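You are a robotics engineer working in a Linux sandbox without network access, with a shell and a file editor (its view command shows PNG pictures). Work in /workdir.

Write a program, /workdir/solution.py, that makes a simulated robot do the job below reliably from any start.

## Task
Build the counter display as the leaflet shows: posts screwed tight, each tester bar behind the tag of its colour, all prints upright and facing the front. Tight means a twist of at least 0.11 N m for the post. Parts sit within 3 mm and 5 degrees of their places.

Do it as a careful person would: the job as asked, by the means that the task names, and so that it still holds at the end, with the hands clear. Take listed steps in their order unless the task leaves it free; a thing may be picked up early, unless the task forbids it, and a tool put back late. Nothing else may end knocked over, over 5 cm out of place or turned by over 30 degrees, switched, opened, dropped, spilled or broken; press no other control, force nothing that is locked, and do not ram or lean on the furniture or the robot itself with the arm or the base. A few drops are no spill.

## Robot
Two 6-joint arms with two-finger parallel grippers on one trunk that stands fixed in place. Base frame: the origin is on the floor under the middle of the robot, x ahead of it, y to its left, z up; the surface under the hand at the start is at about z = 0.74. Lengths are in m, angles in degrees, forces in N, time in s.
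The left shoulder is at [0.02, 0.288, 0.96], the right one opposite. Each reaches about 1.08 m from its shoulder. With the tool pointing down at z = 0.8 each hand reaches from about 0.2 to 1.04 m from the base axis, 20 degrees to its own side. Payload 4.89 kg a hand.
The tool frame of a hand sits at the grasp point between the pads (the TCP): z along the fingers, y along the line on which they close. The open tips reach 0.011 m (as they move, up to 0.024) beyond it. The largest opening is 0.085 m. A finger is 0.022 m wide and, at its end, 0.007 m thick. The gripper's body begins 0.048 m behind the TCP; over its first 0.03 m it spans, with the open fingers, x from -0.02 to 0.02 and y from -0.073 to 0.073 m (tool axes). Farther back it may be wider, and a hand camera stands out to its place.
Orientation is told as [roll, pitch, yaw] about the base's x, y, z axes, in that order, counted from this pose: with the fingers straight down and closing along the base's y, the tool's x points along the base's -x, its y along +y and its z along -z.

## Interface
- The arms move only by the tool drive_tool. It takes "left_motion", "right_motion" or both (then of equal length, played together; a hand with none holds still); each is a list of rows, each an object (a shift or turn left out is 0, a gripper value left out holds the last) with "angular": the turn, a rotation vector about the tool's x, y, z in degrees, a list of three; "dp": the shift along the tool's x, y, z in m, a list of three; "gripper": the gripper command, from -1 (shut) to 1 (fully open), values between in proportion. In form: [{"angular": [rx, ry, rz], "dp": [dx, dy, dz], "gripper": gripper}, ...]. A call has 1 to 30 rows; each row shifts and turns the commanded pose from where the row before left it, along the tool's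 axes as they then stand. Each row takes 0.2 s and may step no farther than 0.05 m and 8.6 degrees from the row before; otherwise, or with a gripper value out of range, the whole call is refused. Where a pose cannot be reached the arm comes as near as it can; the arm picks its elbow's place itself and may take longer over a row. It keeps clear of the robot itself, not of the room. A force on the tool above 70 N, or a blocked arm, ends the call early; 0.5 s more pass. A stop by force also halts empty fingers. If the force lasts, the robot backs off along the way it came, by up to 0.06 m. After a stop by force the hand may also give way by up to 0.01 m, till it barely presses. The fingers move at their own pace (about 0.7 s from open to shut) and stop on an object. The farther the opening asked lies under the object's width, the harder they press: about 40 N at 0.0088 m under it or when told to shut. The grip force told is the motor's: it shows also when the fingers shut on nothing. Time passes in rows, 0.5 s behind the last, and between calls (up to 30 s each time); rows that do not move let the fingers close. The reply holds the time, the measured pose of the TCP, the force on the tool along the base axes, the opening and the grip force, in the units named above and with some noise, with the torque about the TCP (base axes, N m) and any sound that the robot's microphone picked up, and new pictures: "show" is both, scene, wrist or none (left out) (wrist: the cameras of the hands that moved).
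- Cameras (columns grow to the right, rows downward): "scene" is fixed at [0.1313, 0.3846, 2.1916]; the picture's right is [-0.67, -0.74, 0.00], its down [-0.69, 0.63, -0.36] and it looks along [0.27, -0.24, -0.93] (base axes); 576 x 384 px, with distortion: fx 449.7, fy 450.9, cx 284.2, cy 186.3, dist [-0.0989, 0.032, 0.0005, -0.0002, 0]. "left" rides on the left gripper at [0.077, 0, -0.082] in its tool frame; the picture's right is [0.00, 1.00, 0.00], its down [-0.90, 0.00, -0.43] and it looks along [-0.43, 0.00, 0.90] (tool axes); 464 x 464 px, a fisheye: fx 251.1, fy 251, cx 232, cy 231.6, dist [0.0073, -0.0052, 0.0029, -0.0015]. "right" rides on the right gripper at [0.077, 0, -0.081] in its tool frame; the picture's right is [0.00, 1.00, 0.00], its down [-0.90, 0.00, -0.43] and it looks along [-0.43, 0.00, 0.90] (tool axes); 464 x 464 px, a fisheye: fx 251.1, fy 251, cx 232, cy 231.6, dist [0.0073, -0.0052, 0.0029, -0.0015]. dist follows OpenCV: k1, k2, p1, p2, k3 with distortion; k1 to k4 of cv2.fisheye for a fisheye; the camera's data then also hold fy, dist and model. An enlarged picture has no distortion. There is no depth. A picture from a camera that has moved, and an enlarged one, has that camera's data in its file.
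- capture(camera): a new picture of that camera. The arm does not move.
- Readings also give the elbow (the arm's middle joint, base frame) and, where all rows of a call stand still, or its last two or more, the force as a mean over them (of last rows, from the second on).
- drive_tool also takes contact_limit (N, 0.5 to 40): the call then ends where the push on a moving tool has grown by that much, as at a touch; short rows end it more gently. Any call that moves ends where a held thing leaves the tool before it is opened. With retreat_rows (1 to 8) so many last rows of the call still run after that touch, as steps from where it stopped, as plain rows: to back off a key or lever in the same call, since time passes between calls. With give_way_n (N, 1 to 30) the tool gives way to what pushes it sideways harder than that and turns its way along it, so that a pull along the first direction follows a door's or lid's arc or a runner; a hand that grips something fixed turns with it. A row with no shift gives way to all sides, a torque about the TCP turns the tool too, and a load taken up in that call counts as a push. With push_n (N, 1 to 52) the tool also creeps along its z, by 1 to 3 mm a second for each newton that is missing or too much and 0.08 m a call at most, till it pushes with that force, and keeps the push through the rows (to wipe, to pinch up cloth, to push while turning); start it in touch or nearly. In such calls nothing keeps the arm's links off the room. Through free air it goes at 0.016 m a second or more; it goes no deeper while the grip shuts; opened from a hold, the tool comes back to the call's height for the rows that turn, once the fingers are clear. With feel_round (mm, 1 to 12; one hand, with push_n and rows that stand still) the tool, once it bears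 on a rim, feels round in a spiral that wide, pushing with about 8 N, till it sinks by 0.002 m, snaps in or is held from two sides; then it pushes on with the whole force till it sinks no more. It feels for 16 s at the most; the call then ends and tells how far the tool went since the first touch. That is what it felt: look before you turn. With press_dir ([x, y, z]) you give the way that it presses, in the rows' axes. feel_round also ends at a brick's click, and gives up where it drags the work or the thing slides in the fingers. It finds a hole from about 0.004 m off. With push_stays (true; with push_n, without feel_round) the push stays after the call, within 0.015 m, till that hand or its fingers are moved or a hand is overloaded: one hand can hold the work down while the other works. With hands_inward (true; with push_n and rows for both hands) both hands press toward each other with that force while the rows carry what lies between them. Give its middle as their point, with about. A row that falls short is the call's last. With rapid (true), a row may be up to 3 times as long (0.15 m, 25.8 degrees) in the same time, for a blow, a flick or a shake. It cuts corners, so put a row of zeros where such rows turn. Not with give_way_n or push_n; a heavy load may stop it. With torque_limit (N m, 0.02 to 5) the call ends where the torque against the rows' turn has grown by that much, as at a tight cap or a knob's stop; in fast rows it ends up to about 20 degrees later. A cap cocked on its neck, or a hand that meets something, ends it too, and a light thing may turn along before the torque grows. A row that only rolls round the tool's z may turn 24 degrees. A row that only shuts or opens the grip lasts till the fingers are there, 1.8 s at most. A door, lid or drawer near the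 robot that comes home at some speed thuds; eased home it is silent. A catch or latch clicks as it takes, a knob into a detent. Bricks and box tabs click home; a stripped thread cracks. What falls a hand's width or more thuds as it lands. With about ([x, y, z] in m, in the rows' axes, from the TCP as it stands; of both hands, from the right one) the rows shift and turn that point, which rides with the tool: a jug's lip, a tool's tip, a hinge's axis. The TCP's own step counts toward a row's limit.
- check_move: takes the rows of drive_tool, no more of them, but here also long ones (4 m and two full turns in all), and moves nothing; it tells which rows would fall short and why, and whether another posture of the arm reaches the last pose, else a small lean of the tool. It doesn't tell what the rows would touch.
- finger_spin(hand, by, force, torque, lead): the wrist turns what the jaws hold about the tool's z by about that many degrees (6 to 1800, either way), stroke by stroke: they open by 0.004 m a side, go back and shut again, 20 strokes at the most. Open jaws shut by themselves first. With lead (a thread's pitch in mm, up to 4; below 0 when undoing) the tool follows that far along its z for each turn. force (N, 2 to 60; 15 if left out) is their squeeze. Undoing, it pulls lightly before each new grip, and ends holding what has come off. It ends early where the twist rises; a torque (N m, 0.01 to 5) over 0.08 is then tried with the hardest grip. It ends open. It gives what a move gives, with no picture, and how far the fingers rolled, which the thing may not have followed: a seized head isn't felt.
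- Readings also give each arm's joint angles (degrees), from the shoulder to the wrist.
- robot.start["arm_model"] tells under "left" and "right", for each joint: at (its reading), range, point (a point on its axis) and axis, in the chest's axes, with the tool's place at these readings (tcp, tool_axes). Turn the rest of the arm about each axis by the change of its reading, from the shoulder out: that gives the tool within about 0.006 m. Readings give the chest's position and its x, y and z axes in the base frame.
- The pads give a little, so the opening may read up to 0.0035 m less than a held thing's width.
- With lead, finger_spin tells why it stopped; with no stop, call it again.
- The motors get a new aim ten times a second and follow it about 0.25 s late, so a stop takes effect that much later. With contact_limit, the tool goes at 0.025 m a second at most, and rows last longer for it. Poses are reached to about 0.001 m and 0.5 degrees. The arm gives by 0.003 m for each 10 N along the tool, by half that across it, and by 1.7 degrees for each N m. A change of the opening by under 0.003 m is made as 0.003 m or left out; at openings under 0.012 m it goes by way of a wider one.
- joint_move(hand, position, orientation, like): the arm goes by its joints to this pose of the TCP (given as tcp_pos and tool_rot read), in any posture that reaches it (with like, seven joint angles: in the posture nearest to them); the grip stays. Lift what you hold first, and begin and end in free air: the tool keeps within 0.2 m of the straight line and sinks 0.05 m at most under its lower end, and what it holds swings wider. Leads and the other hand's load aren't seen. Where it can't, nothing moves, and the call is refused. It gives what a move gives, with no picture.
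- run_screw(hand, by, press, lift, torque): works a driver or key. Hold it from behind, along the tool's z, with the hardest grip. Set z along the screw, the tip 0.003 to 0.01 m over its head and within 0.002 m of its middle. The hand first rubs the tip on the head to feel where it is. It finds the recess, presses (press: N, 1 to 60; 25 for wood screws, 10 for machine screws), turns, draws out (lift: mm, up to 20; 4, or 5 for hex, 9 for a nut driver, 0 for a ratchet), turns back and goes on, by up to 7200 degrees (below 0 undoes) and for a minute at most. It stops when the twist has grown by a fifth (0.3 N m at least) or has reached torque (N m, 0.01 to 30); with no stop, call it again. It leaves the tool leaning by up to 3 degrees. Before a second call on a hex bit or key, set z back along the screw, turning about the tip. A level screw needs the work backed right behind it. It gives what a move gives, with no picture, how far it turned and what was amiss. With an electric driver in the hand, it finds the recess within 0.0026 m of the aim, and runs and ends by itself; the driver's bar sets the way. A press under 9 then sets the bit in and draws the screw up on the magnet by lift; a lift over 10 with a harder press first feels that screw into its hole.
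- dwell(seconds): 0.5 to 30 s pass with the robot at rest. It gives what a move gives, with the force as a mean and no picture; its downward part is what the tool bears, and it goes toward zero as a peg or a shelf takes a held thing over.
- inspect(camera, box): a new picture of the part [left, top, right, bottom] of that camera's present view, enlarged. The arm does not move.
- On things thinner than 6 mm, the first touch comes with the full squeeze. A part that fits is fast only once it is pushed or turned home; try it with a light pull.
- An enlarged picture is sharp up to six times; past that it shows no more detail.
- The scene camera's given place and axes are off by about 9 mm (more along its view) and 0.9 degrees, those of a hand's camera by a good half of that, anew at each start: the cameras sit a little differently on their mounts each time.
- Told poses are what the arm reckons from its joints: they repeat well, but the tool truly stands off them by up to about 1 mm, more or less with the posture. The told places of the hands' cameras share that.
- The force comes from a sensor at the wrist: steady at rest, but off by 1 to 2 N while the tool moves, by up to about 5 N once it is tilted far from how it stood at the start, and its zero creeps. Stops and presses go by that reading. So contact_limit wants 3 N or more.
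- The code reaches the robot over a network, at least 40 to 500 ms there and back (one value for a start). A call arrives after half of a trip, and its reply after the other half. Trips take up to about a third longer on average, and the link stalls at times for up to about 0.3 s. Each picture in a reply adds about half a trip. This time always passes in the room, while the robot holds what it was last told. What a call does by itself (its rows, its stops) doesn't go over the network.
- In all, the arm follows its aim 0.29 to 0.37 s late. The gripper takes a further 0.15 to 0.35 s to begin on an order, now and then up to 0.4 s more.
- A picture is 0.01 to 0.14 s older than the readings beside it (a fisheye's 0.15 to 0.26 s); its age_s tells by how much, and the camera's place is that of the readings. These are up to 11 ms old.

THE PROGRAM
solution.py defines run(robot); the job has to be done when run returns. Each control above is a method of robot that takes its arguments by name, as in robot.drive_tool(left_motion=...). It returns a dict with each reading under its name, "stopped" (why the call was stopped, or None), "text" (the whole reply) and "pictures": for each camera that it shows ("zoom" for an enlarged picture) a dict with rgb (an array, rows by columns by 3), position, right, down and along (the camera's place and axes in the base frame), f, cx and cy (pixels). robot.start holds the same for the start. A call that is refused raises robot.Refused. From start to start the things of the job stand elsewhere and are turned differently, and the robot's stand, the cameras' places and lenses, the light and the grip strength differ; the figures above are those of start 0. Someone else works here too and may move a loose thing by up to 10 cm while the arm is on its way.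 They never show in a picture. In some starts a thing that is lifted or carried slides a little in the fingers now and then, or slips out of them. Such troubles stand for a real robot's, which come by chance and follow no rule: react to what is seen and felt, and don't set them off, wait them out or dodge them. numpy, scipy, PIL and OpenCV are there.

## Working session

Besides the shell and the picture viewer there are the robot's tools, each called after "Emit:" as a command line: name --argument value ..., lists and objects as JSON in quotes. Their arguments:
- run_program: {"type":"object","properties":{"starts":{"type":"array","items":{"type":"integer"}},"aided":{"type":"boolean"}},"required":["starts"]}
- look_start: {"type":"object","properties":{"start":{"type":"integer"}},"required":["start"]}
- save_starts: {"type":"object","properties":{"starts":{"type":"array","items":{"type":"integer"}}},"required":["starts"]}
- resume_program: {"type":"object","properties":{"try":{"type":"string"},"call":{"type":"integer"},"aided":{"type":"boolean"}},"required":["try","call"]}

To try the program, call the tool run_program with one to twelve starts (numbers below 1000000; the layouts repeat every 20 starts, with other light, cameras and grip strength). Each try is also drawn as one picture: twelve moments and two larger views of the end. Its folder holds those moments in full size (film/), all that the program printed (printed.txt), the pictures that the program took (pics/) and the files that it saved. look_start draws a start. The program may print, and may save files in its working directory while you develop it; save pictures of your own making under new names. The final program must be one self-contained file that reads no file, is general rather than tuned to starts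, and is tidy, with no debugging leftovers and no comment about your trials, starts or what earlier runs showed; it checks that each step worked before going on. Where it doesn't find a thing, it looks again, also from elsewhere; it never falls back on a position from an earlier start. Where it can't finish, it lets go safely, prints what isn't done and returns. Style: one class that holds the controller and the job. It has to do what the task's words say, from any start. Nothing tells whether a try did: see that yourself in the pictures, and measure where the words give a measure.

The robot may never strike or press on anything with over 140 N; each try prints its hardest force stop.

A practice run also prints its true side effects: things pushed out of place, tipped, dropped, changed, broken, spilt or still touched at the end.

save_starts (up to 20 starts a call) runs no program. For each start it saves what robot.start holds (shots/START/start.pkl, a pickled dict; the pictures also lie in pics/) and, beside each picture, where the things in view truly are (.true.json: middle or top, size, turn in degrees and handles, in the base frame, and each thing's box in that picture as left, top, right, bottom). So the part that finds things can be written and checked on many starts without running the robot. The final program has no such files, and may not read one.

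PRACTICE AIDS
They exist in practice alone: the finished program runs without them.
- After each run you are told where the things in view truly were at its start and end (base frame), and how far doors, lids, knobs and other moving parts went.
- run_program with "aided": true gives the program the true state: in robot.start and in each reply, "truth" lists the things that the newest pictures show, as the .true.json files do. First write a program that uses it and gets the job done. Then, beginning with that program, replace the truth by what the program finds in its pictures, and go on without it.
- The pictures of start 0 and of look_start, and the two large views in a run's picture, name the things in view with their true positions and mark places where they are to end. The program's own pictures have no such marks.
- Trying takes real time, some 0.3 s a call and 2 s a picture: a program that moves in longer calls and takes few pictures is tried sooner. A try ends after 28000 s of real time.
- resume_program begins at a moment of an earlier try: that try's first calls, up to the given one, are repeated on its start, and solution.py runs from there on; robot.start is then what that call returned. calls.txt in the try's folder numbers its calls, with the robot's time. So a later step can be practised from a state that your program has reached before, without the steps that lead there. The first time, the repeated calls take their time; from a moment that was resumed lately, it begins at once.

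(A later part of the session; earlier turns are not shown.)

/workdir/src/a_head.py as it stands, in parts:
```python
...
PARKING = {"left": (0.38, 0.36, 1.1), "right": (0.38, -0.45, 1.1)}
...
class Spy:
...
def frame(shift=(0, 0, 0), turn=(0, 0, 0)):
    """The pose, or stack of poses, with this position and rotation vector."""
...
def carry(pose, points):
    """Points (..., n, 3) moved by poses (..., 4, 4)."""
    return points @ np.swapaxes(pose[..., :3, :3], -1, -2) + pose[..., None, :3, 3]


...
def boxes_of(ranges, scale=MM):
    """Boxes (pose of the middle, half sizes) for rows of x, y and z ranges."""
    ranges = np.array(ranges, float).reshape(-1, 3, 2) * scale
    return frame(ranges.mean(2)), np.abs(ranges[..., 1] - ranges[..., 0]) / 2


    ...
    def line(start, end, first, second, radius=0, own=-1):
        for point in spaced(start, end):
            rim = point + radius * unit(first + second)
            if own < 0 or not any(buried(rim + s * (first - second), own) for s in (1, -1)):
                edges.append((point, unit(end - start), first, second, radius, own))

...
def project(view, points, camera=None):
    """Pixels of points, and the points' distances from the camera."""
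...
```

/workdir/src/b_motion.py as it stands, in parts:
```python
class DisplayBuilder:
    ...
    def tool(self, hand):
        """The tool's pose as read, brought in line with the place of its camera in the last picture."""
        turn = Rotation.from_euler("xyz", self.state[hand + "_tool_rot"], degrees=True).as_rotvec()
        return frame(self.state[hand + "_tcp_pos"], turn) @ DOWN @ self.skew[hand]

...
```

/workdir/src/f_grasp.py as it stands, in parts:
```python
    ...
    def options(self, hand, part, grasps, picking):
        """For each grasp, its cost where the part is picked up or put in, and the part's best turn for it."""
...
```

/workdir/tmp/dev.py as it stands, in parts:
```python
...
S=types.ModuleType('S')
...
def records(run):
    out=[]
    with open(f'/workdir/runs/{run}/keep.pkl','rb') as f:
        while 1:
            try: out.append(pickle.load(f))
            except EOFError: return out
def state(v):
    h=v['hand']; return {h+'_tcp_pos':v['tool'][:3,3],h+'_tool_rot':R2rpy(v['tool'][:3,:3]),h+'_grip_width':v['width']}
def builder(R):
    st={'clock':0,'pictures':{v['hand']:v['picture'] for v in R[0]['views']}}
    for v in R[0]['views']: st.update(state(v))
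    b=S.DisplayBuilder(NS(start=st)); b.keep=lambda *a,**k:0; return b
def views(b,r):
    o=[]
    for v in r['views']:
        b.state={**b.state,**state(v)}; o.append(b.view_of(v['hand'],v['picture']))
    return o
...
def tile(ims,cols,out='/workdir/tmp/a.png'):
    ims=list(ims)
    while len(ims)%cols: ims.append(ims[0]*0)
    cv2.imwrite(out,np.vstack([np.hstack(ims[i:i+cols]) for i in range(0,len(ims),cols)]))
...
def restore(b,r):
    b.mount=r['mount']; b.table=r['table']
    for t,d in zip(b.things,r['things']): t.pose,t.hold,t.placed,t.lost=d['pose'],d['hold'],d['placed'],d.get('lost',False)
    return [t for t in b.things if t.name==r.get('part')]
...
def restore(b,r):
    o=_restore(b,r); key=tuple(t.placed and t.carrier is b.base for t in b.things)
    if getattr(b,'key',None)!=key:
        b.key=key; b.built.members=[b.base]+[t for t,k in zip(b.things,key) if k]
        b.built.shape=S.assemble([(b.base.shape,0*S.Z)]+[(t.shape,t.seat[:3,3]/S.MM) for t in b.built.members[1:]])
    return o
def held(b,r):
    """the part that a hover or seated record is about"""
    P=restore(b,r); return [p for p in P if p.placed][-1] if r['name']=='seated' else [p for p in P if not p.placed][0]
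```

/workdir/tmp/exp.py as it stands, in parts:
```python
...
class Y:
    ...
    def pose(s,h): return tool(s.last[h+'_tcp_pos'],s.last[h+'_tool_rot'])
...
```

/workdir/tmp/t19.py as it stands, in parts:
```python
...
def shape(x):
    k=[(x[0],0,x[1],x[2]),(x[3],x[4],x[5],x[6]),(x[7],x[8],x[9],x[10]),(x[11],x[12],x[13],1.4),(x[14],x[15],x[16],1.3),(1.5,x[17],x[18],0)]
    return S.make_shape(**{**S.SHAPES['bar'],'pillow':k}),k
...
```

```bash
cd /workdir; cat tmp/dev.py; ls runs/028_start101 runs/028_start101/film; grep -n "DROP\|TROUBLE\|GIVEN\|trace\|==" runs/028_start101/log.txt | cut -c1-170
```

```text
import pickle,numpy as np,time,sys,os,cv2,glob
from types import SimpleNamespace as NS
from lib import R2rpy
np.set_printoptions(precision=2,suppress=True,linewidth=200)
import types
S=types.ModuleType('S')
exec(compile(''.join(open(f).read() for f in sorted(glob.glob('/workdir/src/[a-h]_*.py'))+['/workdir/src/z_dev.py']),'all','exec'),S.__dict__)
def records(run):
    out=[]
    with open(f'/workdir/runs/{run}/keep.pkl','rb') as f:
        while 1:
            try: out.append(pickle.load(f))
            except EOFError: return out
def state(v):
    h=v['hand']; return {h+'_tcp_pos':v['tool'][:3,3],h+'_tool_rot':R2rpy(v['tool'][:3,:3]),h+'_grip_width':v['width']}
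def builder(R):
    st={'clock':0,'pictures':{v['hand']:v['picture'] for v in R[0]['views']}}
    for v in R[0]['views']: st.update(state(v))
    b=S.DisplayBuilder(NS(start=st)); b.keep=lambda *a,**k:0; return b
def views(b,r):
    o=[]
    for v in r['views']:
        b.state={**b.state,**state(v)}; o.append(b.view_of(v['hand'],v['picture']))
    return o
def draw(b,view,items,sc=1,gain=True):
    im=view.raw['rgb'][...,::-1].copy()
    if gain: im=np.clip(im*(190/np.percentile(im,97)),0,255).astype(np.uint8)
    im=cv2.resize(im,None,fx=sc,fy=sc,interpolation=cv2.INTER_CUBIC)
    for part,pose in items:
        sight=b.sights([view],part)[0]; eye=view.camera[:3,3]
        P,_,_,sh,_=S.outline(part.shape,pose,eye); px,_,_,free=b.sample(sight,P)
        for u in ((px+.5)*sc-.5)[sh&free&b.unhidden(part.shape,pose,eye)]: cv2.circle(im,(int(u[0]*16),int(u[1]*16)),11,(0,0,255),-1,cv2.LINE_AA,4)
    return im[::-1,::-1].copy()
def tile(ims,cols,out='/workdir/tmp/a.png'):
    ims=list(ims)
    while len(ims)%cols: ims.append(ims[0]*0)
    cv2.imwrite(out,np.vstack([np.hstack(ims[i:i+cols]) for i in range(0,len(ims),cols)]))
def true_parts(b,T):
    """things with poses from the truth list"""
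    names={'stepped cheek':'cheek','post':'post','display shelf':'shelf','scent tag':'tag','tester soap bar':'bar','header sign':'header'}
    T=sorted([t for t in T if t['name'] in names],key=lambda t:(t['name'],t['centre'][0])); out=[]; n={}
    for t in T:
        k=names[t['name']]; i=n[k]=n.get(k,-1)+1
        p=b.thing(k,{'tag':['charcoal','rose','oat','mint'],'bar':['oat','mint','charcoal','rose']}.get(k,[None]*4)[i])
        tilt=t['tilt'] if k=='header' and t['tilt']>45 else 0
        p.pose=S.frame(t['centre'],[0,0,np.radians(t['yaw']+90)])@S.frame(turn=[0,-np.radians(tilt),0])@S.frame(-p.shape.middle); p.truth=t; out.append(p)
    return out
def restore(b,r):
    b.mount=r['mount']; b.table=r['table']
    for t,d in zip(b.things,r['things']): t.pose,t.hold,t.placed,t.lost=d['pose'],d['hold'],d['placed'],d.get('lost',False)
    return [t for t in b.things if t.name==r.get('part')]
_restore=restore
def restore(b,r):
    o=_restore(b,r); key=tuple(t.placed and t.carrier is b.base for t in b.things)
    if getattr(b,'key',None)!=key:
        b.key=key; b.built.members=[b.base]+[t for t,k in zip(b.things,key) if k]
        b.built.shape=S.assemble([(b.base.shape,0*S.Z)]+[(t.shape,t.seat[:3,3]/S.MM) for t in b.built.members[1:]])
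    return o
def held(b,r):
    """the part that a hover or seated record is about"""
    P=restore(b,r); return [p for p in P if p.placed][-1] if r['name']=='seated' else [p for p in P if not p.placed][0]
runs/028_start101:
calls.txt
film
film.png
keep.pkl
log.txt
pics
printed.txt
solution.py

runs/028_start101/film:
00_0s.png
01_65s.png
02_169s.png
03_405s.png
04_625s.png
05_1028s.png
06_1423s.png
07_1760s.png
08_2169s.png
09_3001s.png
10_3691s.png
11_4493s.png
21: 201 == cheek
25: 272  DROP cheek [520.7 265. 842.] [0.1 0.1 -0.]
26: 275  TROUBLE dropped on purpose
27: 316  trace cheek 0.55 3023 [521.6 267.4 796.9] [-0. 0. -0.4] | err [0.6 1.4 -0.1] y-90.0 t0
40: 393 == cheek
45: 432  TROUBLE the cheek has left the fingers
46: 473  trace cheek 0.48 5046 [513. 189.5 808.2] [0.1 -0.1 3.] | err [0. 1.5 -0.8] y-87.0 t0
71: 600 == post
75: 643  DROP post [608.1 178.1 966.9] [-0.4 0.3 82.7]
76: 646  TROUBLE dropped on purpose
77: 698  trace post 0.52 3475 [608. 178. 861.2] [-0. -0.1 -52.] | err [1. 1. 0.2] y147.0 t0
91: 890 == post
95: 940  DROP post [623. 20.7 981.9] [0. -0.5 -150.1]
96: 944  TROUBLE dropped on purpose
97: 993  trace post 0.52 5257 [503.8 84.4 770.3] [71.5 -68.8 -73.1] | err [0.8 1.4 1.3] y89.0 t90
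112:1202 == shelf
116:1242  DROP shelf [402. 358.9 895.3] [0.2 0. 59.8]
117:1245  TROUBLE dropped on purpose
118:1286  trace shelf 0.72 21755 [381.7 355.6 760.5] [-3.4 -2.4 70.8] | err [-0.3 0.6 1.5] y-19.0 t4
129:1356 == shelf
133:1396  DROP shelf [472. 556.4 836.] [1. 0.2 89.6]
134:1400  TROUBLE dropped on purpose
135:1443  trace shelf 0.57 4644 [471.9 557.2 756.4] [0. -0.4 89.6] | err [-0.1 1.2 -0.6] y0.0 t0
146:1518 == mint tag
150:1564  DROP mint tag [512.8 -21.5 914.7] [0.1 0. -0.1]
151:1566  TROUBLE dropped on purpose
152:1611  trace mint tag 0.75 1263 [539.5 -50.9 751.] [-14.2 89.3 -13.7] | err [-0.5 0.1 1.] y90.0 t90
153:1611  TROUBLE no hand can take the mint tag to its place
154:1675  trace mint tag 0.69 1203 [539.6 -51. 751.2] [-14.4 89.3 -13.7] | err [-0.4 0. 1.2] y90.0 t90
155:1675  TROUBLE no hand can take the mint tag to its place
156:1740  trace mint tag 0.62 1169 [539.5 -50.8 751.2] [117.5 18.8 117.8] | err [-0.5 0.2 1.2] y90.0 t90
157:1740  TROUBLE no hand can take the mint tag to its place
158:1803  trace mint tag 0.41 1205 [539.6 -51.1 752.1] [120.4 19.4 115.5] | err [-0.4 -0.1 2.1] y90.0 t90
159:1803  TROUBLE no hand can take the mint tag to its place
160:1803  GIVEN UP mint tag
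161:1830 == rose tag
165:1865  DROP rose tag [450.4 -171.6 855.] [0.1 0.2 0.2]
166:1868  TROUBLE dropped on purpose
167:1911  trace rose tag 0.67 684 [451.1 -171.7 825.] [-0.3 0.4 0.3] | err [-0.9 0.3 1.] y-90.0 t0
177:1979 == charcoal tag
181:2021  DROP charcoal tag [403. -196.2 857.6] [0.2 0.1 0.9]
182:2025  TROUBLE dropped on purpose
183:2069  trace charcoal tag 0.45 414 [419.5 -192.7 751.9] [67.5 62.8 -67.5] | err [-1.5 0.3 0.9] y-179.0 t90
184:2069  TROUBLE no hand can take the charcoal tag to its place
185:2133  trace charcoal tag 0.37 345 [420.1 -192.8 751.7] [64.8 65.9 -71.2] | err [-0.9 0.2 0.7] y-179.0 t90
186:2133  TROUBLE no hand can take the charcoal tag to its place
187:2198  trace charcoal tag 0.31 403 [420. -192.8 751.9] [64.7 -66.5 74.1] | err [-1. 0.2 0.9] y-179.0 t90
188:2235  trace charcoal tag 0.11 35 [165.4 -29.1 769.3] [-25.4 -66.7 36.4] | err [-255.6 163.9 18.3] y-179.0 t90
189:2277  trace charcoal tag 0.12 34 [156.1 -413.8 791.1] [11.1 -150. 54.] | err [-264.9 -220.8 40.1] y-179.0 t90
190:2277  TROUBLE no hand can take the charcoal tag to its place
191:2344  trace charcoal tag 0.26 403 [419.7 -192.7 752.2] [67.4 -70.5 72.7] | err [-1.3 0.3 1.2] y-179.0 t90
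192:2391  trace charcoal tag 0.20 47 [470.6 151.3 779.6] [-124.4 -7.6 125.] | err [5.6 86.3 -14.4] y-91.0 t0
193:2434  trace charcoal tag 0.16 35 [206.8 -294.2 845.9] [-118.5 -41.6 82.1] | err [-214.2 -101.2 94.9] y-179.0 t90
194:2434  TROUBLE no hand can take the charcoal tag to its place
195:2434  GIVEN UP charcoal tag
196:2456 == oat tag
200:2493  DROP oat tag [535. 55.2 941.9] [-0.1 -0.1 -0.4]
201:2496  TROUBLE dropped on purpose
202:2546  trace oat tag 0.62 447 [547.6 60.2 855.1] [-124.6 -0.7 129.9] | err [0.6 0.2 0.1] y-89.0 t90
238:2719 == mint bar
242:2768  DROP mint bar [483.6 112.3 916.9] [0. 0. -0.3]
243:2771  TROUBLE dropped on purpose
244:2814  trace mint bar 0.59 4117 [483. 112.2 824.1] [-0.1 0.2 -2.8] | err [0. 1.2 2.1] y-92.0 t90
249:2863  TROUBLE the mint bar has left the fingers
250:2910  trace mint bar 0.61 4136 [482.5 112.3 823.7] [0.3 0.2 -3.1] | err [0.5 1.3 1.7] y-93.0 t90
264:3001  TROUBLE the mint bar doesn't sit in its place
265:3054  trace mint bar 0.60 5669 [497.1 189.6 817.5] [-6.2 1.5 -0.6] | err [0.1 0.6 0.5] y-90.0 t90
274:3119 == rose bar
278:3174  DROP rose bar [496.2 65.2 843.5] [-0. 0.1 -0.6]
279:3178  TROUBLE dropped on purpose
280:3236  trace rose bar 0.57 3654 [497. 66.5 811.3] [-0.1 -2.7 0.2] | err [1. 1.5 1.3] y-89.0 t90
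294:3320  TROUBLE the rose bar doesn't sit in its place
295:3370  trace rose bar 0.58 4051 [496.6 61.5 818.3] [-7. 0.5 -0.6] | err [-0.4 0.5 1.3] y-90.0 t90
304:3432 == charcoal bar
308:3474  DROP charcoal bar [525.1 -16.4 929.6] [0. 0.1 -0.1]
309:3477  TROUBLE dropped on purpose
310:3527  trace charcoal bar 0.47 4304 [493.4 -42.4 790.7] [21.6 -90.8 -48.5] | err [-0.6 -1.4 1.7] y-108.0 t136
313:3616  trace charcoal bar 0.47 4368 [492.6 -41. 788.5] [21.6 -89.9 -46.] | err [-1.4 0. -0.5] y-108.0 t136
327:3732 == oat bar
331:3777  DROP oat bar [571.6 70.6 952.2] [-0.2 0.2 1.1]
332:3781  TROUBLE dropped on purpose
333:3836  trace oat bar 0.52 3432 [571.7 71.9 880.8] [-1.5 1.8 180.] | err [0.7 0.9 -0.2] y-89.0 t90
347:3915 == header
351:3962  DROP header [605.2 74.1 1051.9] [-0.7 0.7 -9.]
352:3965  TROUBLE dropped on purpose
353:4015  trace header 0.40 7647 [599.6 60.1 803.7] [0.1 0.1 0.5] | err [-0.4 1.1 0.7] y-89.0 t0
354:4015  TROUBLE no hand can take the header to its place
355:4102  trace header 0.35 7629 [599.5 60.1 804.3] [-0.1 -0. 0.4] | err [-0.5 1.1 1.3] y-89.0 t0
356:4102  TROUBLE no hand can take the header to its place
357:4189  trace header 0.28 7706 [599.9 60.3 804.2] [0.4 -0.4 0.5] | err [-0.1 1.3 1.2] y-89.0 t0
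358:4238  trace header 0.25 42 [561. 77.3 824.4] [-135.5 -11.6 108.7] | err [-39. 18.3 21.4] y-89.0 t0
359:4294  trace header 0.07 15 [371.8 -67. 969.8] [22. -103.3 127.5] | err [-228.2 -126. 166.8] y-89.0 t0
360:4294  TROUBLE no hand can take the header to its place
361:4366  trace header 0.24 7614 [599.6 60.3 804.6] [-0. -0.1 0.5] | err [-0.4 1.3 1.6] y-89.0 t0
362:4412  trace header 0.25 14 [558.8 105.1 823.1] [-126.5 -2.2 127.9] | err [-41.2 46.1 20.1] y-89.0 t0
363:4465  trace header 0.23 10 [582.8 72.9 803.1] [175.3 0.8 -0.1] | err [-17.2 13.9 0.1] y-89.0 t0
364:4465  TROUBLE no hand can take the header to its place
```

View /workdir/start0/pics/000_scene.png

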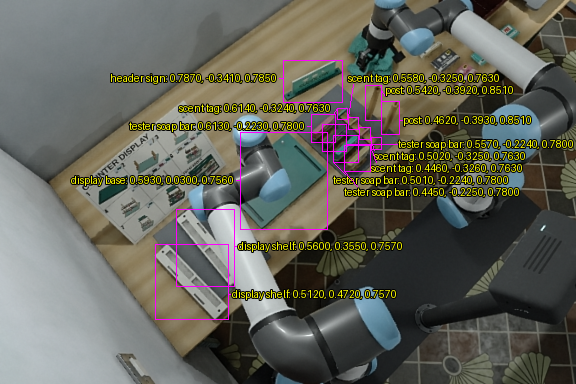

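```bash
cd /workdir/tmp; cat > t40.py <<'EOF'
from dev import *
R=records('028_start101'); b=builder(R); b.log=lambda *a: print(*a)
def setup(name,mid,rv,k=0):
    r=[r for r in R if r['name']=='again' and r['part']==name][k]
    p=[p for p in restore(b,r) if not p.placed][0]
    o=S.frame(b.base.pose[:3,3]); b.wall=o[1,3]+.62; ko=S.boxes_of(S.KEEP_OUT); b.room[1:]=[(o@ko[0],ko[1])]
    for h in S.SIDE: b.state.update(state(dict(hand=h,tool=S.frame(S.PARKING[h])@S.DOWN,width=.085))); b.skew[h]=np.eye(4)
    p.pose=S.frame(np.array(mid)/1000,np.radians(rv))@S.frame(-p.shape.middle); p.lost=False
    return p
if __name__=='__main__':
  for a in [('mint tag',(539.5,-50.9,751),(-14.2,89.3,-13.7)),('charcoal tag',(419.5,-192.7,751.9),(67.5,62.8,-67.5)),('header',(599.6,60.1,803.7),(0.1,.1,.5))]:
    p=setup(*a); print(p.name,'table',b.table,'base',b.base.pose[:3,3]*1000)
    G=b.grasps[p.kind]
    for h in S.SIDE:
        c=b.options(h,p,G,True)[0]; q=b.options(h,p,G,False)[0]
        print(h,len(G),np.isfinite(c).sum(),np.isfinite(q).sum(),[(G[i].width,G[i].tool[:3,2].round(2)) for i in np.nonzero(np.isfinite(c))[0]][:6])
EOF
python t40.py; grep -n "base\|table" ../runs/028_start101/printed.txt | head
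```

```text
mint tag table 0.7409032418999721 base [543.03 129.75 740.65]
left 288 0 35 []
right 288 0 33 []
charcoal tag table 0.7409032418999721 base [543.03 129.75 740.65]
left 288 0 36 []
right 288 0 29 []
header table 0.7409032418999721 base [543.03 129.75 740.65]
left 226 0 126 []
right 226 0 71 []
```

View /workdir/runs/028_start101/film/11_4493s.png

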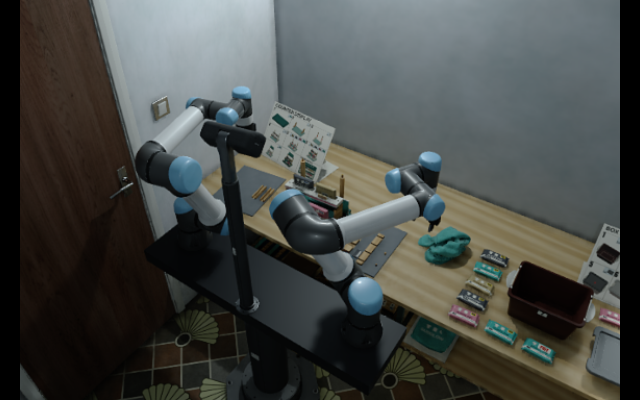

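```bash
cd /workdir; for f in runs/02[0-8]_*/log.txt; do n=$(grep -c "has left the fingers" $f); if [ $n -gt 0 ]; then echo $f; grep -B2 -A2 "has left the fingers" $f | cut -c1-190; fi; done | head -150
```

```text
runs/023_start62/log.txt
1338  shut right 0.0212 43.5 [-0.6, 1.2, 1.5]
1339  !stop right stopped in row 7 (right hand): the held thing left the tool; the commanded pose is now the measured one 0.0031
1339  TROUBLE the rose bar has left the fingers
1354  search rose bar 0.67 [710. -269.4 782.9] [0.1 -0. -178.8]
1354  plan rose bar right cost 0.9 width 0.021 along [0. -0. -1.] [0. 0. 72.]
runs/023_start69/log.txt
 961  shut right 0.0061 42.5 [0.1, 0.0, 0.5]
 963  !stop right stopped in row 5 (right hand): the held thing left the tool; the commanded pose is now the measured one 0.0095
 963  TROUBLE the charcoal tag has left the fingers
 981  search charcoal tag 0.51 [443. -375.3 765.1] [-0.4 0. -179.8]
1003  closer charcoal tag 0.70 [442.1 -375.7 764.2] [0.1 0.1 -179.1]
runs/026_start74/log.txt
 920  shut left 0.006 18.9 [0.7, 0.3, 1.1]
 922  !stop left stopped in row 7 (left hand): the held thing left the tool; [0.001 0.001 -0.001] [-0. -0.001 -0.] [0.5487, -0.2275, 0.8227] [0.0, 0.0, -89.6]
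 922  TROUBLE the rose tag has left the fingers
 945  search rose tag 0.62 [548.5 -225. 766.3] [-0. 0.1 -0.3]
 945  plan rose tag right cost 0.0 width 0.006 along [0. -0. -1.] [0. 0. 39.]
runs/026_start75/log.txt
 353  shut right 0.0216 42.3 [0.4, -0.4, 0.5]
 361  !stop right stopped in row 22 (right hand): the held thing left the tool [0.025 0.099 -0.089] [0.007 -0.001 -0.095] [0.6515, -0.0076, 1.0573] [-0.7, 0.3, 5.8]
 361  TROUBLE the post has left the fingers
 375  search post 0.08 [772.8 8.5 854.4] [0. 0. 5.6]
 375  search post 0.08 [760.9 6.5 844.1] [0. 0. -173.]
runs/027_start80/log.txt
 891  shut right 0.006 34.1 [-0.5, 0.2, -0.4]
 898  !stop right stopped in row 17 (right hand): the held thing left the tool [-0.017 0.074 -0.062] [0.006 -0. -0.001] [0.5306, 0.0193, 0.9098] [-0.3, 0.7, 90.4]
 898  TROUBLE the mint tag has left the fingers
 922  search mint tag 0.00 
 922  search mint tag 0.00 
runs/027_start85/log.txt
1120  shut right 0.0208 37.0 [0.5, -0.2, 0.7]
1122  !stop right stopped in row 5 (right hand): the held thing left the tool; [0. -0.001 0.01] [-0.002 0.005 0.001] [0.7604, -0.2734, 0.8441] [-0.6, 0.3, 90.2]
1122  TROUBLE the rose bar has left the fingers
1139  search rose bar 0.67 [760.8 -275.1 783.2] [0. -0. -179.2]
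1139  plan rose bar right cost 0.9 width 0.021 along [0. -0. -1.] [0. 0. 72.]
--
1308  shut right 0.006 35.6 [1.5, -0.4, 1.7]
1314  !stop right stopped in row 10 (right hand): the held thing left the tool [-0.083 0.145 -0.011] [0. 0.002 0.023] [0.861, -0.173, 1.0759] [-0.2, -30.2, 88.5]
1314  TROUBLE the header has left the fingers
1331  search header 0.58 [896.2 -223.7 786.] [0.1 -0.4 -1.9]
1331  plan header right cost 1.6 width 0.006 along [0. 0.26 -0.97] [0. -59. 86.]
runs/027_start86/log.txt
 810  shut left 0.0561 24.9 [-1.2, -0.1, 1.0]
 812  !stop left stopped in row 7 (left hand): the held thing left the tool; [-0. -0. 0.003] [-0.006 0.002 -0.] [0.5599, 0.4189, 0.7996] [0.8, -0.2, 6.3]
 812  TROUBLE the shelf has left the fingers
 827  search shelf 0.78 [560.5 419.7 756.9] [0.8 -0.5 95.1]
 827  plan shelf left cost 0.3 width 0.056 along [0. -0. -1.] [0. 0. 23.]
--
1298  shut left 0.0212 24.7 [-0.3, -0.4, -0.6]
1302  !stop left stopped in row 3 (left hand): the held thing left the tool; [0.058 0.309 -0.018] [0.007 -0.006 0.028] [0.5589, -0.1685, 0.9585] [-0.2, 0.1, -91.3]
1302  TROUBLE the charcoal bar has left the fingers
1328  search charcoal bar 0.53 [557.5 -168.7 781.7] [0.4 -0.1 -1.1]
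1328  plan charcoal bar right cost 0.0 width 0.021 along [0. -0. -1.] [0. 0. 68.]
runs/027_start89/log.txt
 277  follow base 0.67 [-2.2 0.1 0.4] [-0. -0.1 0.1] | err [-1.6 -0.9 -0.2] y-90.0 t0
 282  !stop left stopped in row 7 (left hand): the held thing left the tool; [-0. -0. -0.001] [-0.003 0. -0.003] [0.5937, -0.1549, 0.8664] [0.2, 0.2, 0.6]
 282  TROUBLE the cheek has left the fingers
 304  search cheek 0.24 [571.8 -183.4 799.5] [-0. 0. -3.4]
 328  closer cheek 0.18 [573.7 -250.8 800.1] [-0.1 0. 94.9]
runs/027_start91/log.txt
 266  shut left 0.01 25.6 [0.8, 0.2, 0.2]
 270  !stop left stopped in row 4 (left hand): the held thing left the tool; [-0.046 -0.405 -0.049] [0.003 0.007 0.026] [0.6352, 0.2977, 0.9594] [-0.1, 0.1, -1.5]
 270  TROUBLE the cheek has left the fingers
 284  search cheek 0.58 [622.3 298.4 799.2] [-0.2 0.1 -1.3]
 284  plan cheek left cost 0.3 width 0.01 along [0.26 0. -0.97] [18. 0. 88.]
--
1233  follow base 0.54 [0.2 0.1 0.] [-0.1 -0. 0.] | err [-0.2 0.1 1.6] y-90.0 t0
1239  !stop right stopped in row 11 (right hand): the held thing left the tool [0. 0. 0.001] [0.007 0.001 -0.004] [0.7228, 0.0263, 1.0754] [0.8, -1.1, -90.0]
1239  TROUBLE the header has left the fingers
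1261  search header 0.09 [847.4 120.8 795.8] [-4.3 7.4 167.]
1292  search header 0.33 [873. 231. 785.6] [-5.8 1.2 -170.7]
runs/027_start96/log.txt
1149  shut right 0.0212 38.1 [-1.0, 1.1, 0.5]
1151  !stop right stopped in row 7 (right hand): the held thing left the tool; [0.001 -0. 0.001] [-0.002 -0.002 -0.001] [0.6588, -0.1743, 0.8539] [-0.1, 0.0, 89.6]
1151  TROUBLE the rose bar has left the fingers
1168  search rose bar 0.63 [659.7 -174. 782.2] [-0. -0. -0.4]
1168  plan rose bar left cost 0.4 width 0.021 along [0. -0. -1.] [0. 0. 72.]
runs/027_start99/log.txt
1204  shut right 0.006 27.6 [-0.8, -0.6, -0.2]
1208  !stop right stopped in row 6 (right hand): the held thing left the tool; [-0.142 0.257 0.018] [0.039 -0.035 1.625] [0.8193, -0.2284, 1.0493] [0.0, 2.5, -3.1]
1208  TROUBLE the header has left the fingers
1222  search header 0.63 [817.5 -228.6 792.] [-2.3 2.2 -92.8]
1222  plan header right cost 0.2 width 0.006 along [0. 0.26 -0.97] [0. -4. 86.]
runs/028_start101/log.txt
 424  shut left 0.0099 42.5 [-0.3, -0.5, -0.1]
 432  !stop left stopped in row 22 (left hand): the held thing left the tool; [0.001 -0.045 -0.014] [-0.001 -0.003 -0.013] [0.537, 0.152, 0.9622] [0.2, 0.2, 2.4]
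 432  TROUBLE the cheek has left the fingers
 473  trace cheek 0.48 5046 [513. 189.5 808.2] [0.1 -0.1 3.] | err [0. 1.5 -0.8] y-87.0 t0
 473  plan cheek right cost 0.0 width 0.01 along [0. 0. -1.] [22. 0. 88.]
--
2862  shut right 0.0207 43.1 [-1.0, 1.8, 0.7]
2863  !stop right stopped in row 6 (right hand): the held thing left the tool; [0. -0. 0.007] [0.001 0. -0.] [0.4817, 0.1118, 0.8833] [-0.3, 0.7, 87.6]
2863  TROUBLE the mint bar has left the fingers
2910  trace mint bar 0.61 4136 [482.5 112.3 823.7] [0.3 0.2 -3.1] | err [0.5 1.3 1.7] y-93.0 t90
2910  plan mint bar right cost 0.3 width 0.021 along [0. -0.26 -0.97] [0. 4. 68.]
runs/028_start106/log.txt
1604  shut left 0.0562 41.4 [0.4, -1.8, 1.8]
1608  !stop left stopped in row 8 (left hand): the held thing left the tool; [0.001 0.001 -0.001] [-0.001 0. 0.001] [0.522, 0.4589, 0.8605] [0.1, 0.2, -3.5]
1608  TROUBLE the shelf has left the fingers
1652  trace shelf 0.63 5851 [525.8 468.3 757.2] [-120.6 131.3 3.] | err [-0.2 0.3 0.2] y-4.0 t0
1652  plan shelf left cost 9.2 width 0.056 along [0. 0. 1.] [0. -0. -1.]
```

```bash
cd /workdir/tmp; cat t29.py; cat > t41.py <<'EOF'
from dev import *
ims=[]
for run in ('028_start101','028_start106'):
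    R=records(run)
    for r in R:
        if r['name']=='seated' and ('tag' in r['part'] or 'oat bar' in r['part']):
            im=r['views'][0]['picture']['rgb'][...,::-1]; im=np.clip(im*(200/np.percentile(im,97)),0,255).astype(np.uint8)
            im=cv2.resize(im,(330,330))[::-1,::-1].copy(); cv2.putText(im,run[-3:]+r['part'],(5,20),0,.6,(0,0,255),2); ims.append(im)
print(len(ims)); tile(ims[:12],4)
EOF
python t41.py
```

```text
from dev import *
ims=[]
def rect(b,view,pose,x,ys,zs,sc=4):
    Yg,Zg=np.meshgrid(np.arange(ys[0],ys[1],-1/sc),np.arange(zs[0],zs[1],-1/sc))
    P=np.stack([x+0*Yg,Yg,Zg],-1)*1e-3
    px=S.project(view,S.carry(pose,P.reshape(-1,3)))[0].reshape(*Yg.shape,2).astype(np.float32)
    im=cv2.remap(view.raw['rgb'][...,::-1].copy(),px,None,cv2.INTER_CUBIC)
    im=np.clip(im*(220/np.percentile(im,98)),0,255).astype(np.uint8)
    for y in range(-60,61,10): cv2.line(im,(int((ys[0]-y)*sc),0),(int((ys[0]-y)*sc),8 if y else 20),(0,0,255))
    for z in range(0,61,10): cv2.line(im,(0,int((zs[0]-z)*sc)),(12,int((zs[0]-z)*sc)),(0,0,255))
    return im
for run in ('026_start67','026_start73','026_start74'):
    R=records(run); b=builder(R); b.log=lambda *a:0
    for name in ('mint bar','rose bar','charcoal bar','oat bar'):
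        r=[r for r in R if r['name']=='seated' and r['part']==name][-1]
        p=held(b,r); V=views(b,r)
        t=min([t for t in r['truth'] if t['name']=='tester soap bar'],key=lambda t:np.linalg.norm(t['centre']-b.middle(p)))
        print(run,name,(t['centre']-b.middle(p))*1000,t['tilt'],t['yaw'],t['size'])
        ims.append(rect(b,V[0],p.pose,-10,(62,-62),(68,-4)))
tile(ims,3)
3
```

View /workdir/tmp/a.png

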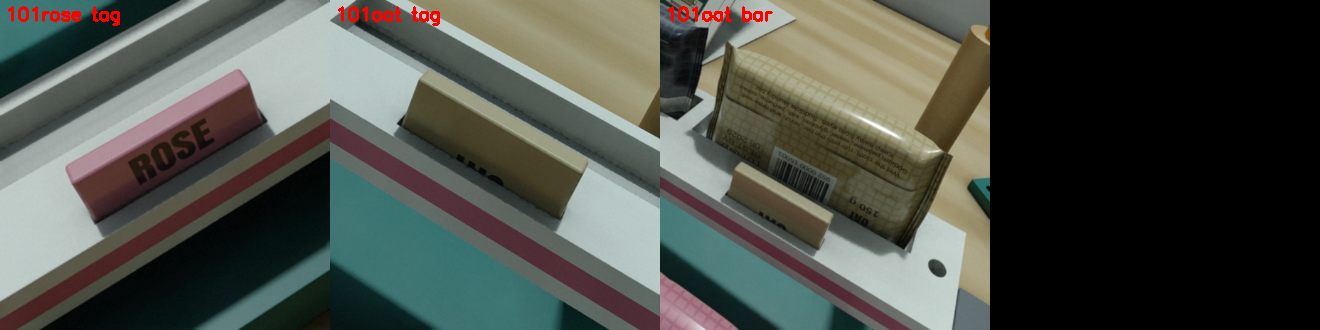

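```bash
cd /workdir/tmp; cat > t42.py <<'EOF'
from dev import *
def rect(b,view,pose,x,ys,zs,sc=4):
    Yg,Zg=np.meshgrid(np.arange(ys[0],ys[1],-1/sc),np.arange(zs[0],zs[1],-1/sc))
    P=np.stack([x+0*Yg,Yg,Zg],-1)*1e-3
    px=S.project(view,S.carry(pose,P.reshape(-1,3)))[0].reshape(*Yg.shape,2).astype(np.float32)
    im=cv2.remap(view.raw['rgb'][...,::-1].copy(),px,None,cv2.INTER_CUBIC)
    im=np.clip(im*(220/np.percentile(im,98)),0,255).astype(np.uint8)
    for y in range(-60,61,10): cv2.line(im,(int((ys[0]-y)*sc),0),(int((ys[0]-y)*sc),8 if y else 20),(0,0,255))
    for z in range(0,61,10): cv2.line(im,(0,int((zs[0]-z)*sc)),(12,int((zs[0]-z)*sc)),(0,0,255))
    return im
if __name__=='__main__':
  ims=[];tg=[]
  for run in ('027_start96','027_start97'):
    R=records(run); b=builder(R); b.log=lambda *a:0
    for name in ('mint','rose','charcoal','oat'):
        r=[r for r in R if r['name']=='seated' and r['part']==name+' bar'][-1]
        p=held(b,r); V=views(b,r); ims.append(rect(b,V[0],p.pose,-10,(62,-62),(68,-4),2.5))
        r=[r for r in R if r['name']=='seated' and r['part']==name+' tag'][-1]
        p=held(b,r); V=views(b,r); tg.append(rect(b,V[0],p.pose,-3,(31,-31),(32,-4),5))
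  R=records('028_start101'); b=builder(R); b.log=lambda *a:0
  r=[r for r in R if r['name']=='seated' and r['part']=='oat bar'][-1]
  p=held(b,r); V=views(b,r); ims.append(rect(b,V[0],p.pose,-10,(62,-62),(68,-4),2.5))
  tile(tg+ims,4)
EOF
python t42.py
```

```text
(no output)
```

View /workdir/tmp/a.png

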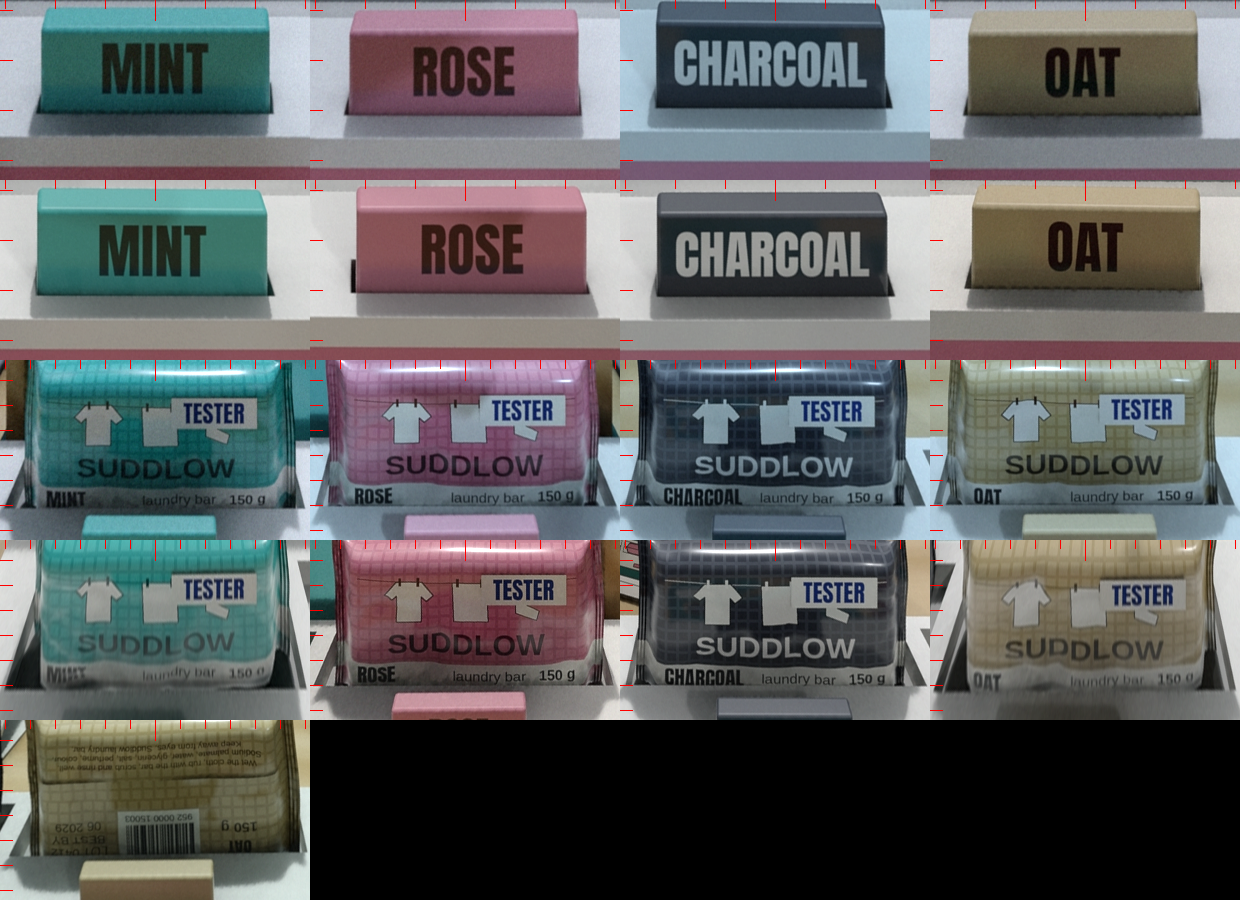

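```bash
cd /workdir; sed -n 112,146p runs/028_start101/log.txt | cut -c1-170; grep "follow shelf" runs/028_start101/log.txt | cut -c1-120 | tail -32
```

```text
1202 == shelf
1220  plan shelf left cost 0.0 width 0.056 along [0. -0. -1.] [0. 0. 23.]
1228  follow shelf 0.73 [-0.3 -0.3 1.6] [-1.6 -0. 0.] | err [0.7 0.5 0.9] y6.0 t0
1235  shut left 0.0561 42.9 [-0.3, -0.9, 0.8]
1242  DROP shelf [402. 358.9 895.3] [0.2 0. 59.8]
1245  TROUBLE dropped on purpose
1286  trace shelf 0.72 21755 [381.7 355.6 760.5] [-3.4 -2.4 70.8] | err [-0.3 0.6 1.5] y-19.0 t4
1286  plan shelf left cost 0.4 width 0.056 along [0. 0.26 -0.97] [0. -3. 23.]
1314  follow shelf 0.67 [0.9 -0.1 -0.3] [1. -0.1 0.1] | err [0.6 0.5 1.2] y-19.0 t4
1321  shut left 0.0561 42.5 [-0.6, -0.4, 0.5]
1328  hold shelf 0.69 [-1.1 0.6 -2.8] [-0.1 -0.1 -0.1] | err [0.1 0.3 0.8] y-90.0 t0
1328  follow base 0.56 [-0. -1. -0.7] [0.2 0.1 -0.5] | err [-0.3 0.3 -0.2] y-90.0 t0
1334  hold shelf 0.68 [0.2 0.3 0.2] [0. -0.1 -0.1] | err [0.2 0.8 0.9] y-90.0 t0
1334  follow base 0.55 [0.4 0.3 -0.] [-0.1 0.1 -0.] | err [0.1 0.6 -0.2] y-90.0 t0
1345  peck [0. 0.] [0.5 -0.4 0.5] [-0.8, -0.8, -0.5]
1356  follow base 0.65 [-0.4 -0.5 -0.1] [0. -0.1 -0.1] | err [-0.3 0.1 -0.4] y-90.0 t0
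1356  seated shelf 0.69 0.63 [-2.3 -0.7 3.4] [-1.3 0.7 -1.] | err [-1.2 0.6 0.2] y-90.0 t0
1356 == shelf
1374  plan shelf left cost 0.0 width 0.056 along [0. -0. -1.] [0. 0. 23.]
1384  follow shelf 0.72 [-1. -0.1 2.1] [-1.1 0. 0.] | err [0.5 1.4 1.] y6.0 t0
1392  shut left 0.0561 42.8 [-0.7, -2.0, 2.7]
1396  DROP shelf [472. 556.4 836.] [1. 0.2 89.6]
1400  TROUBLE dropped on purpose
1443  trace shelf 0.57 4644 [471.9 557.2 756.4] [0. -0.4 89.6] | err [-0.1 1.2 -0.6] y0.0 t0
1443  plan shelf left cost 0.3 width 0.056 along [0. -0. -1.] [0. 0. 23.]
1475  follow shelf 0.71 [-0.1 -0.1 1.5] [-0.4 0.4 0.] | err [-0.2 1.2 0.9] y0.0 t0
1483  shut left 0.0561 41.6 [0.5, -0.5, 0.7]
1491  hold shelf 0.64 [-2.7 1.1 0.] [-0.2 -0.1 -0.4] | err [-0.4 1. 1.] y-91.0 t1
1491  follow base 0.58 [-0.3 0.4 0.8] [-0.1 -0.1 -0.1] | err [-0.3 1. 0.6] y-90.0 t0
1497  hold shelf 0.59 [-0.1 0.3 0.3] [-0.1 0.1 0.1] | err [0.1 1.1 1.] y-90.0 t0
1497  follow base 0.54 [0.3 -0.2 -0.4] [-0.1 -0.1 0.1] | err [0. 0.8 0.1] y-90.0 t0
1508  peck [0. 0.] [0.6 -0.3 0.6] [-0.4, 0.0, 0.1]
1518  follow base 0.55 [-0.1 -0.6 -0.4] [0.2 -0.2 -0.] | err [-0. 0.2 -0.3] y-90.0 t0
1518  seated shelf 0.64 0.16 [-0.2 0.2 12.8] [-0.3 -0.5 -0.3] | err [-1.2 0.1 0.2] y-90.0 t0
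1518 == mint tag
1228  follow shelf 0.73 [-0.3 -0.3 1.6] [-1.6 -0. 0.] | err [0.7 0.5 0.9] y6.0 t0
1314  follow shelf 0.67 [0.9 -0.1 -0.3] [1. -0.1 0.1] | err [0.6 0.5 1.2] y-19.0 t4
1384  follow shelf 0.72 [-1. -0.1 2.1] [-1.1 0. 0.] | err [0.5 1.4 1.] y6.0 t0
1475  follow shelf 0.71 [-0.1 -0.1 1.5] [-0.4 0.4 0.] | err [-0.2 1.2 0.9] y0.0 t0
1958  follow shelf 0.66 [0.4 -0.6 0.6] [0.1 -0. 0.] | err [-0.5 0.8 1.2] y-90.0 t0
1979  follow shelf 0.68 [0.5 -0.3 -0.5] [0. -0.1 -0.2] | err [0. 0.5 0.7] y-90.0 t0
2619  follow shelf 0.68 [-0.3 -1.1 1.2] [-0. -0. 0.5] | err [-1.2 -0.2 1.8] y-90.0 t0
2643  follow shelf 0.77 [0.1 0.1 -0.] [-0.1 0.1 -0.] | err [-1. -0.1 1.8] y-90.0 t0
2648  follow shelf 0.74 [0. -0. -0.] [0. -0. 0.] | err [-1. -0.2 1.8] y-90.0 t0
2687  follow shelf 0.76 [-0.4 0.2 0.1] [-0. 0. -0.] | err [-1.4 0. 1.9] y-90.0 t0
2692  follow shelf 0.73 [0.1 -0.1 -0.2] [0.2 -0. 0.1] | err [-1.3 -0.1 1.7] y-90.0 t0
2719  follow shelf 0.67 [0.5 0.2 -0.1] [-0. -0.1 -0.1] | err [-0.8 0.2 1.6] y-90.0 t0
2964  follow shelf 0.68 [-0.7 -0.6 0.4] [-0. 0. 0.4] | err [-1.2 0.1 1.6] y-90.0 t0
2989  follow shelf 0.68 [0.7 0.1 -0.3] [0. -0. -0.1] | err [-0.4 0.2 1.3] y-90.0 t0
2995  follow shelf 0.60 [0.6 -0.1 0.4] [-0. -0. -0.1] | err [-0.6 0. 2.] y-90.0 t0
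3001  follow shelf 0.69 [0.7 -0.3 0.] [0.1 0.1 -0.1] | err [-0.4 -0.2 1.6] y-90.0 t0
3098  follow shelf 0.47 [0.1 0.5 0.8] [0. 0. -0.5] | err [-1. 0.6 2.5] y-90.0 t0
3119  follow shelf 0.62 [-0.1 0.2 -1.3] [0.1 0. -0.] | err [-1.1 0.8 1.2] y-90.0 t0
3286  follow shelf 0.50 [-0.3 -0.9 -0.3] [0. 0. 0.3] | err [-1.3 -0.3 2.2] y-90.0 t0
3307  follow shelf 0.58 [0.2 0.3 -0.5] [-0.1 -0. 0.] | err [-1.1 -0.1 1.7] y-90.0 t0
3314  follow shelf 0.59 [0.5 0.6 -0.3] [-0.1 0. 0.] | err [-0.8 0.3 1.9] y-90.0 t0
3320  follow shelf 0.67 [0.5 0.4 -0.7] [-0. -0.1 0.1] | err [-0.8 0.1 1.5] y-90.0 t0
3412  follow shelf 0.46 [0.7 1.2 -0.6] [-0.1 0. -0.2] | err [-0.6 0.8 1.6] y-90.0 t0
3432  follow shelf 0.62 [0.4 -0.4 -0.9] [0. -0. -0.2] | err [-0.2 0.4 0.7] y-90.0 t0
3706  follow shelf 0.57 [2.4 5.1 4.2] [-0.2 -0. 0.5] | err [-0.9 1. -1.1] y-89.0 t3
3711  follow shelf 0.59 [0.5 -0.1 -0.6] [-0.1 0.2 0.3] | err [-0.4 0.9 -1.6] y-89.0 t3
3732  follow shelf 0.50 [2.4 -1.6 0.9] [-0.1 -0.3 1.9] | err [2.1 -0.6 -0.7] y-89.0 t3
3884  follow shelf 0.42 [-2.4 1.4 0.7] [-0.1 0. 0.4] | err [-2.8 2.3 -0.9] y-89.0 t3
3889  follow shelf 0.34 [-0.3 -0.2 1.1] [-0.1 0. 0.2] | err [-3.1 2.1 0.2] y-89.0 t3
3894  follow shelf 0.37 [-0. -0.1 -0.6] [-0.1 -0. -0.] | err [-3.2 2. -0.4] y-89.0 t3
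3915  follow shelf 0.51 [0.4 -1.7 2.8] [-0.3 -0.2 0.2] | err [-0.8 0.3 2.4] y-90.0 t3
```

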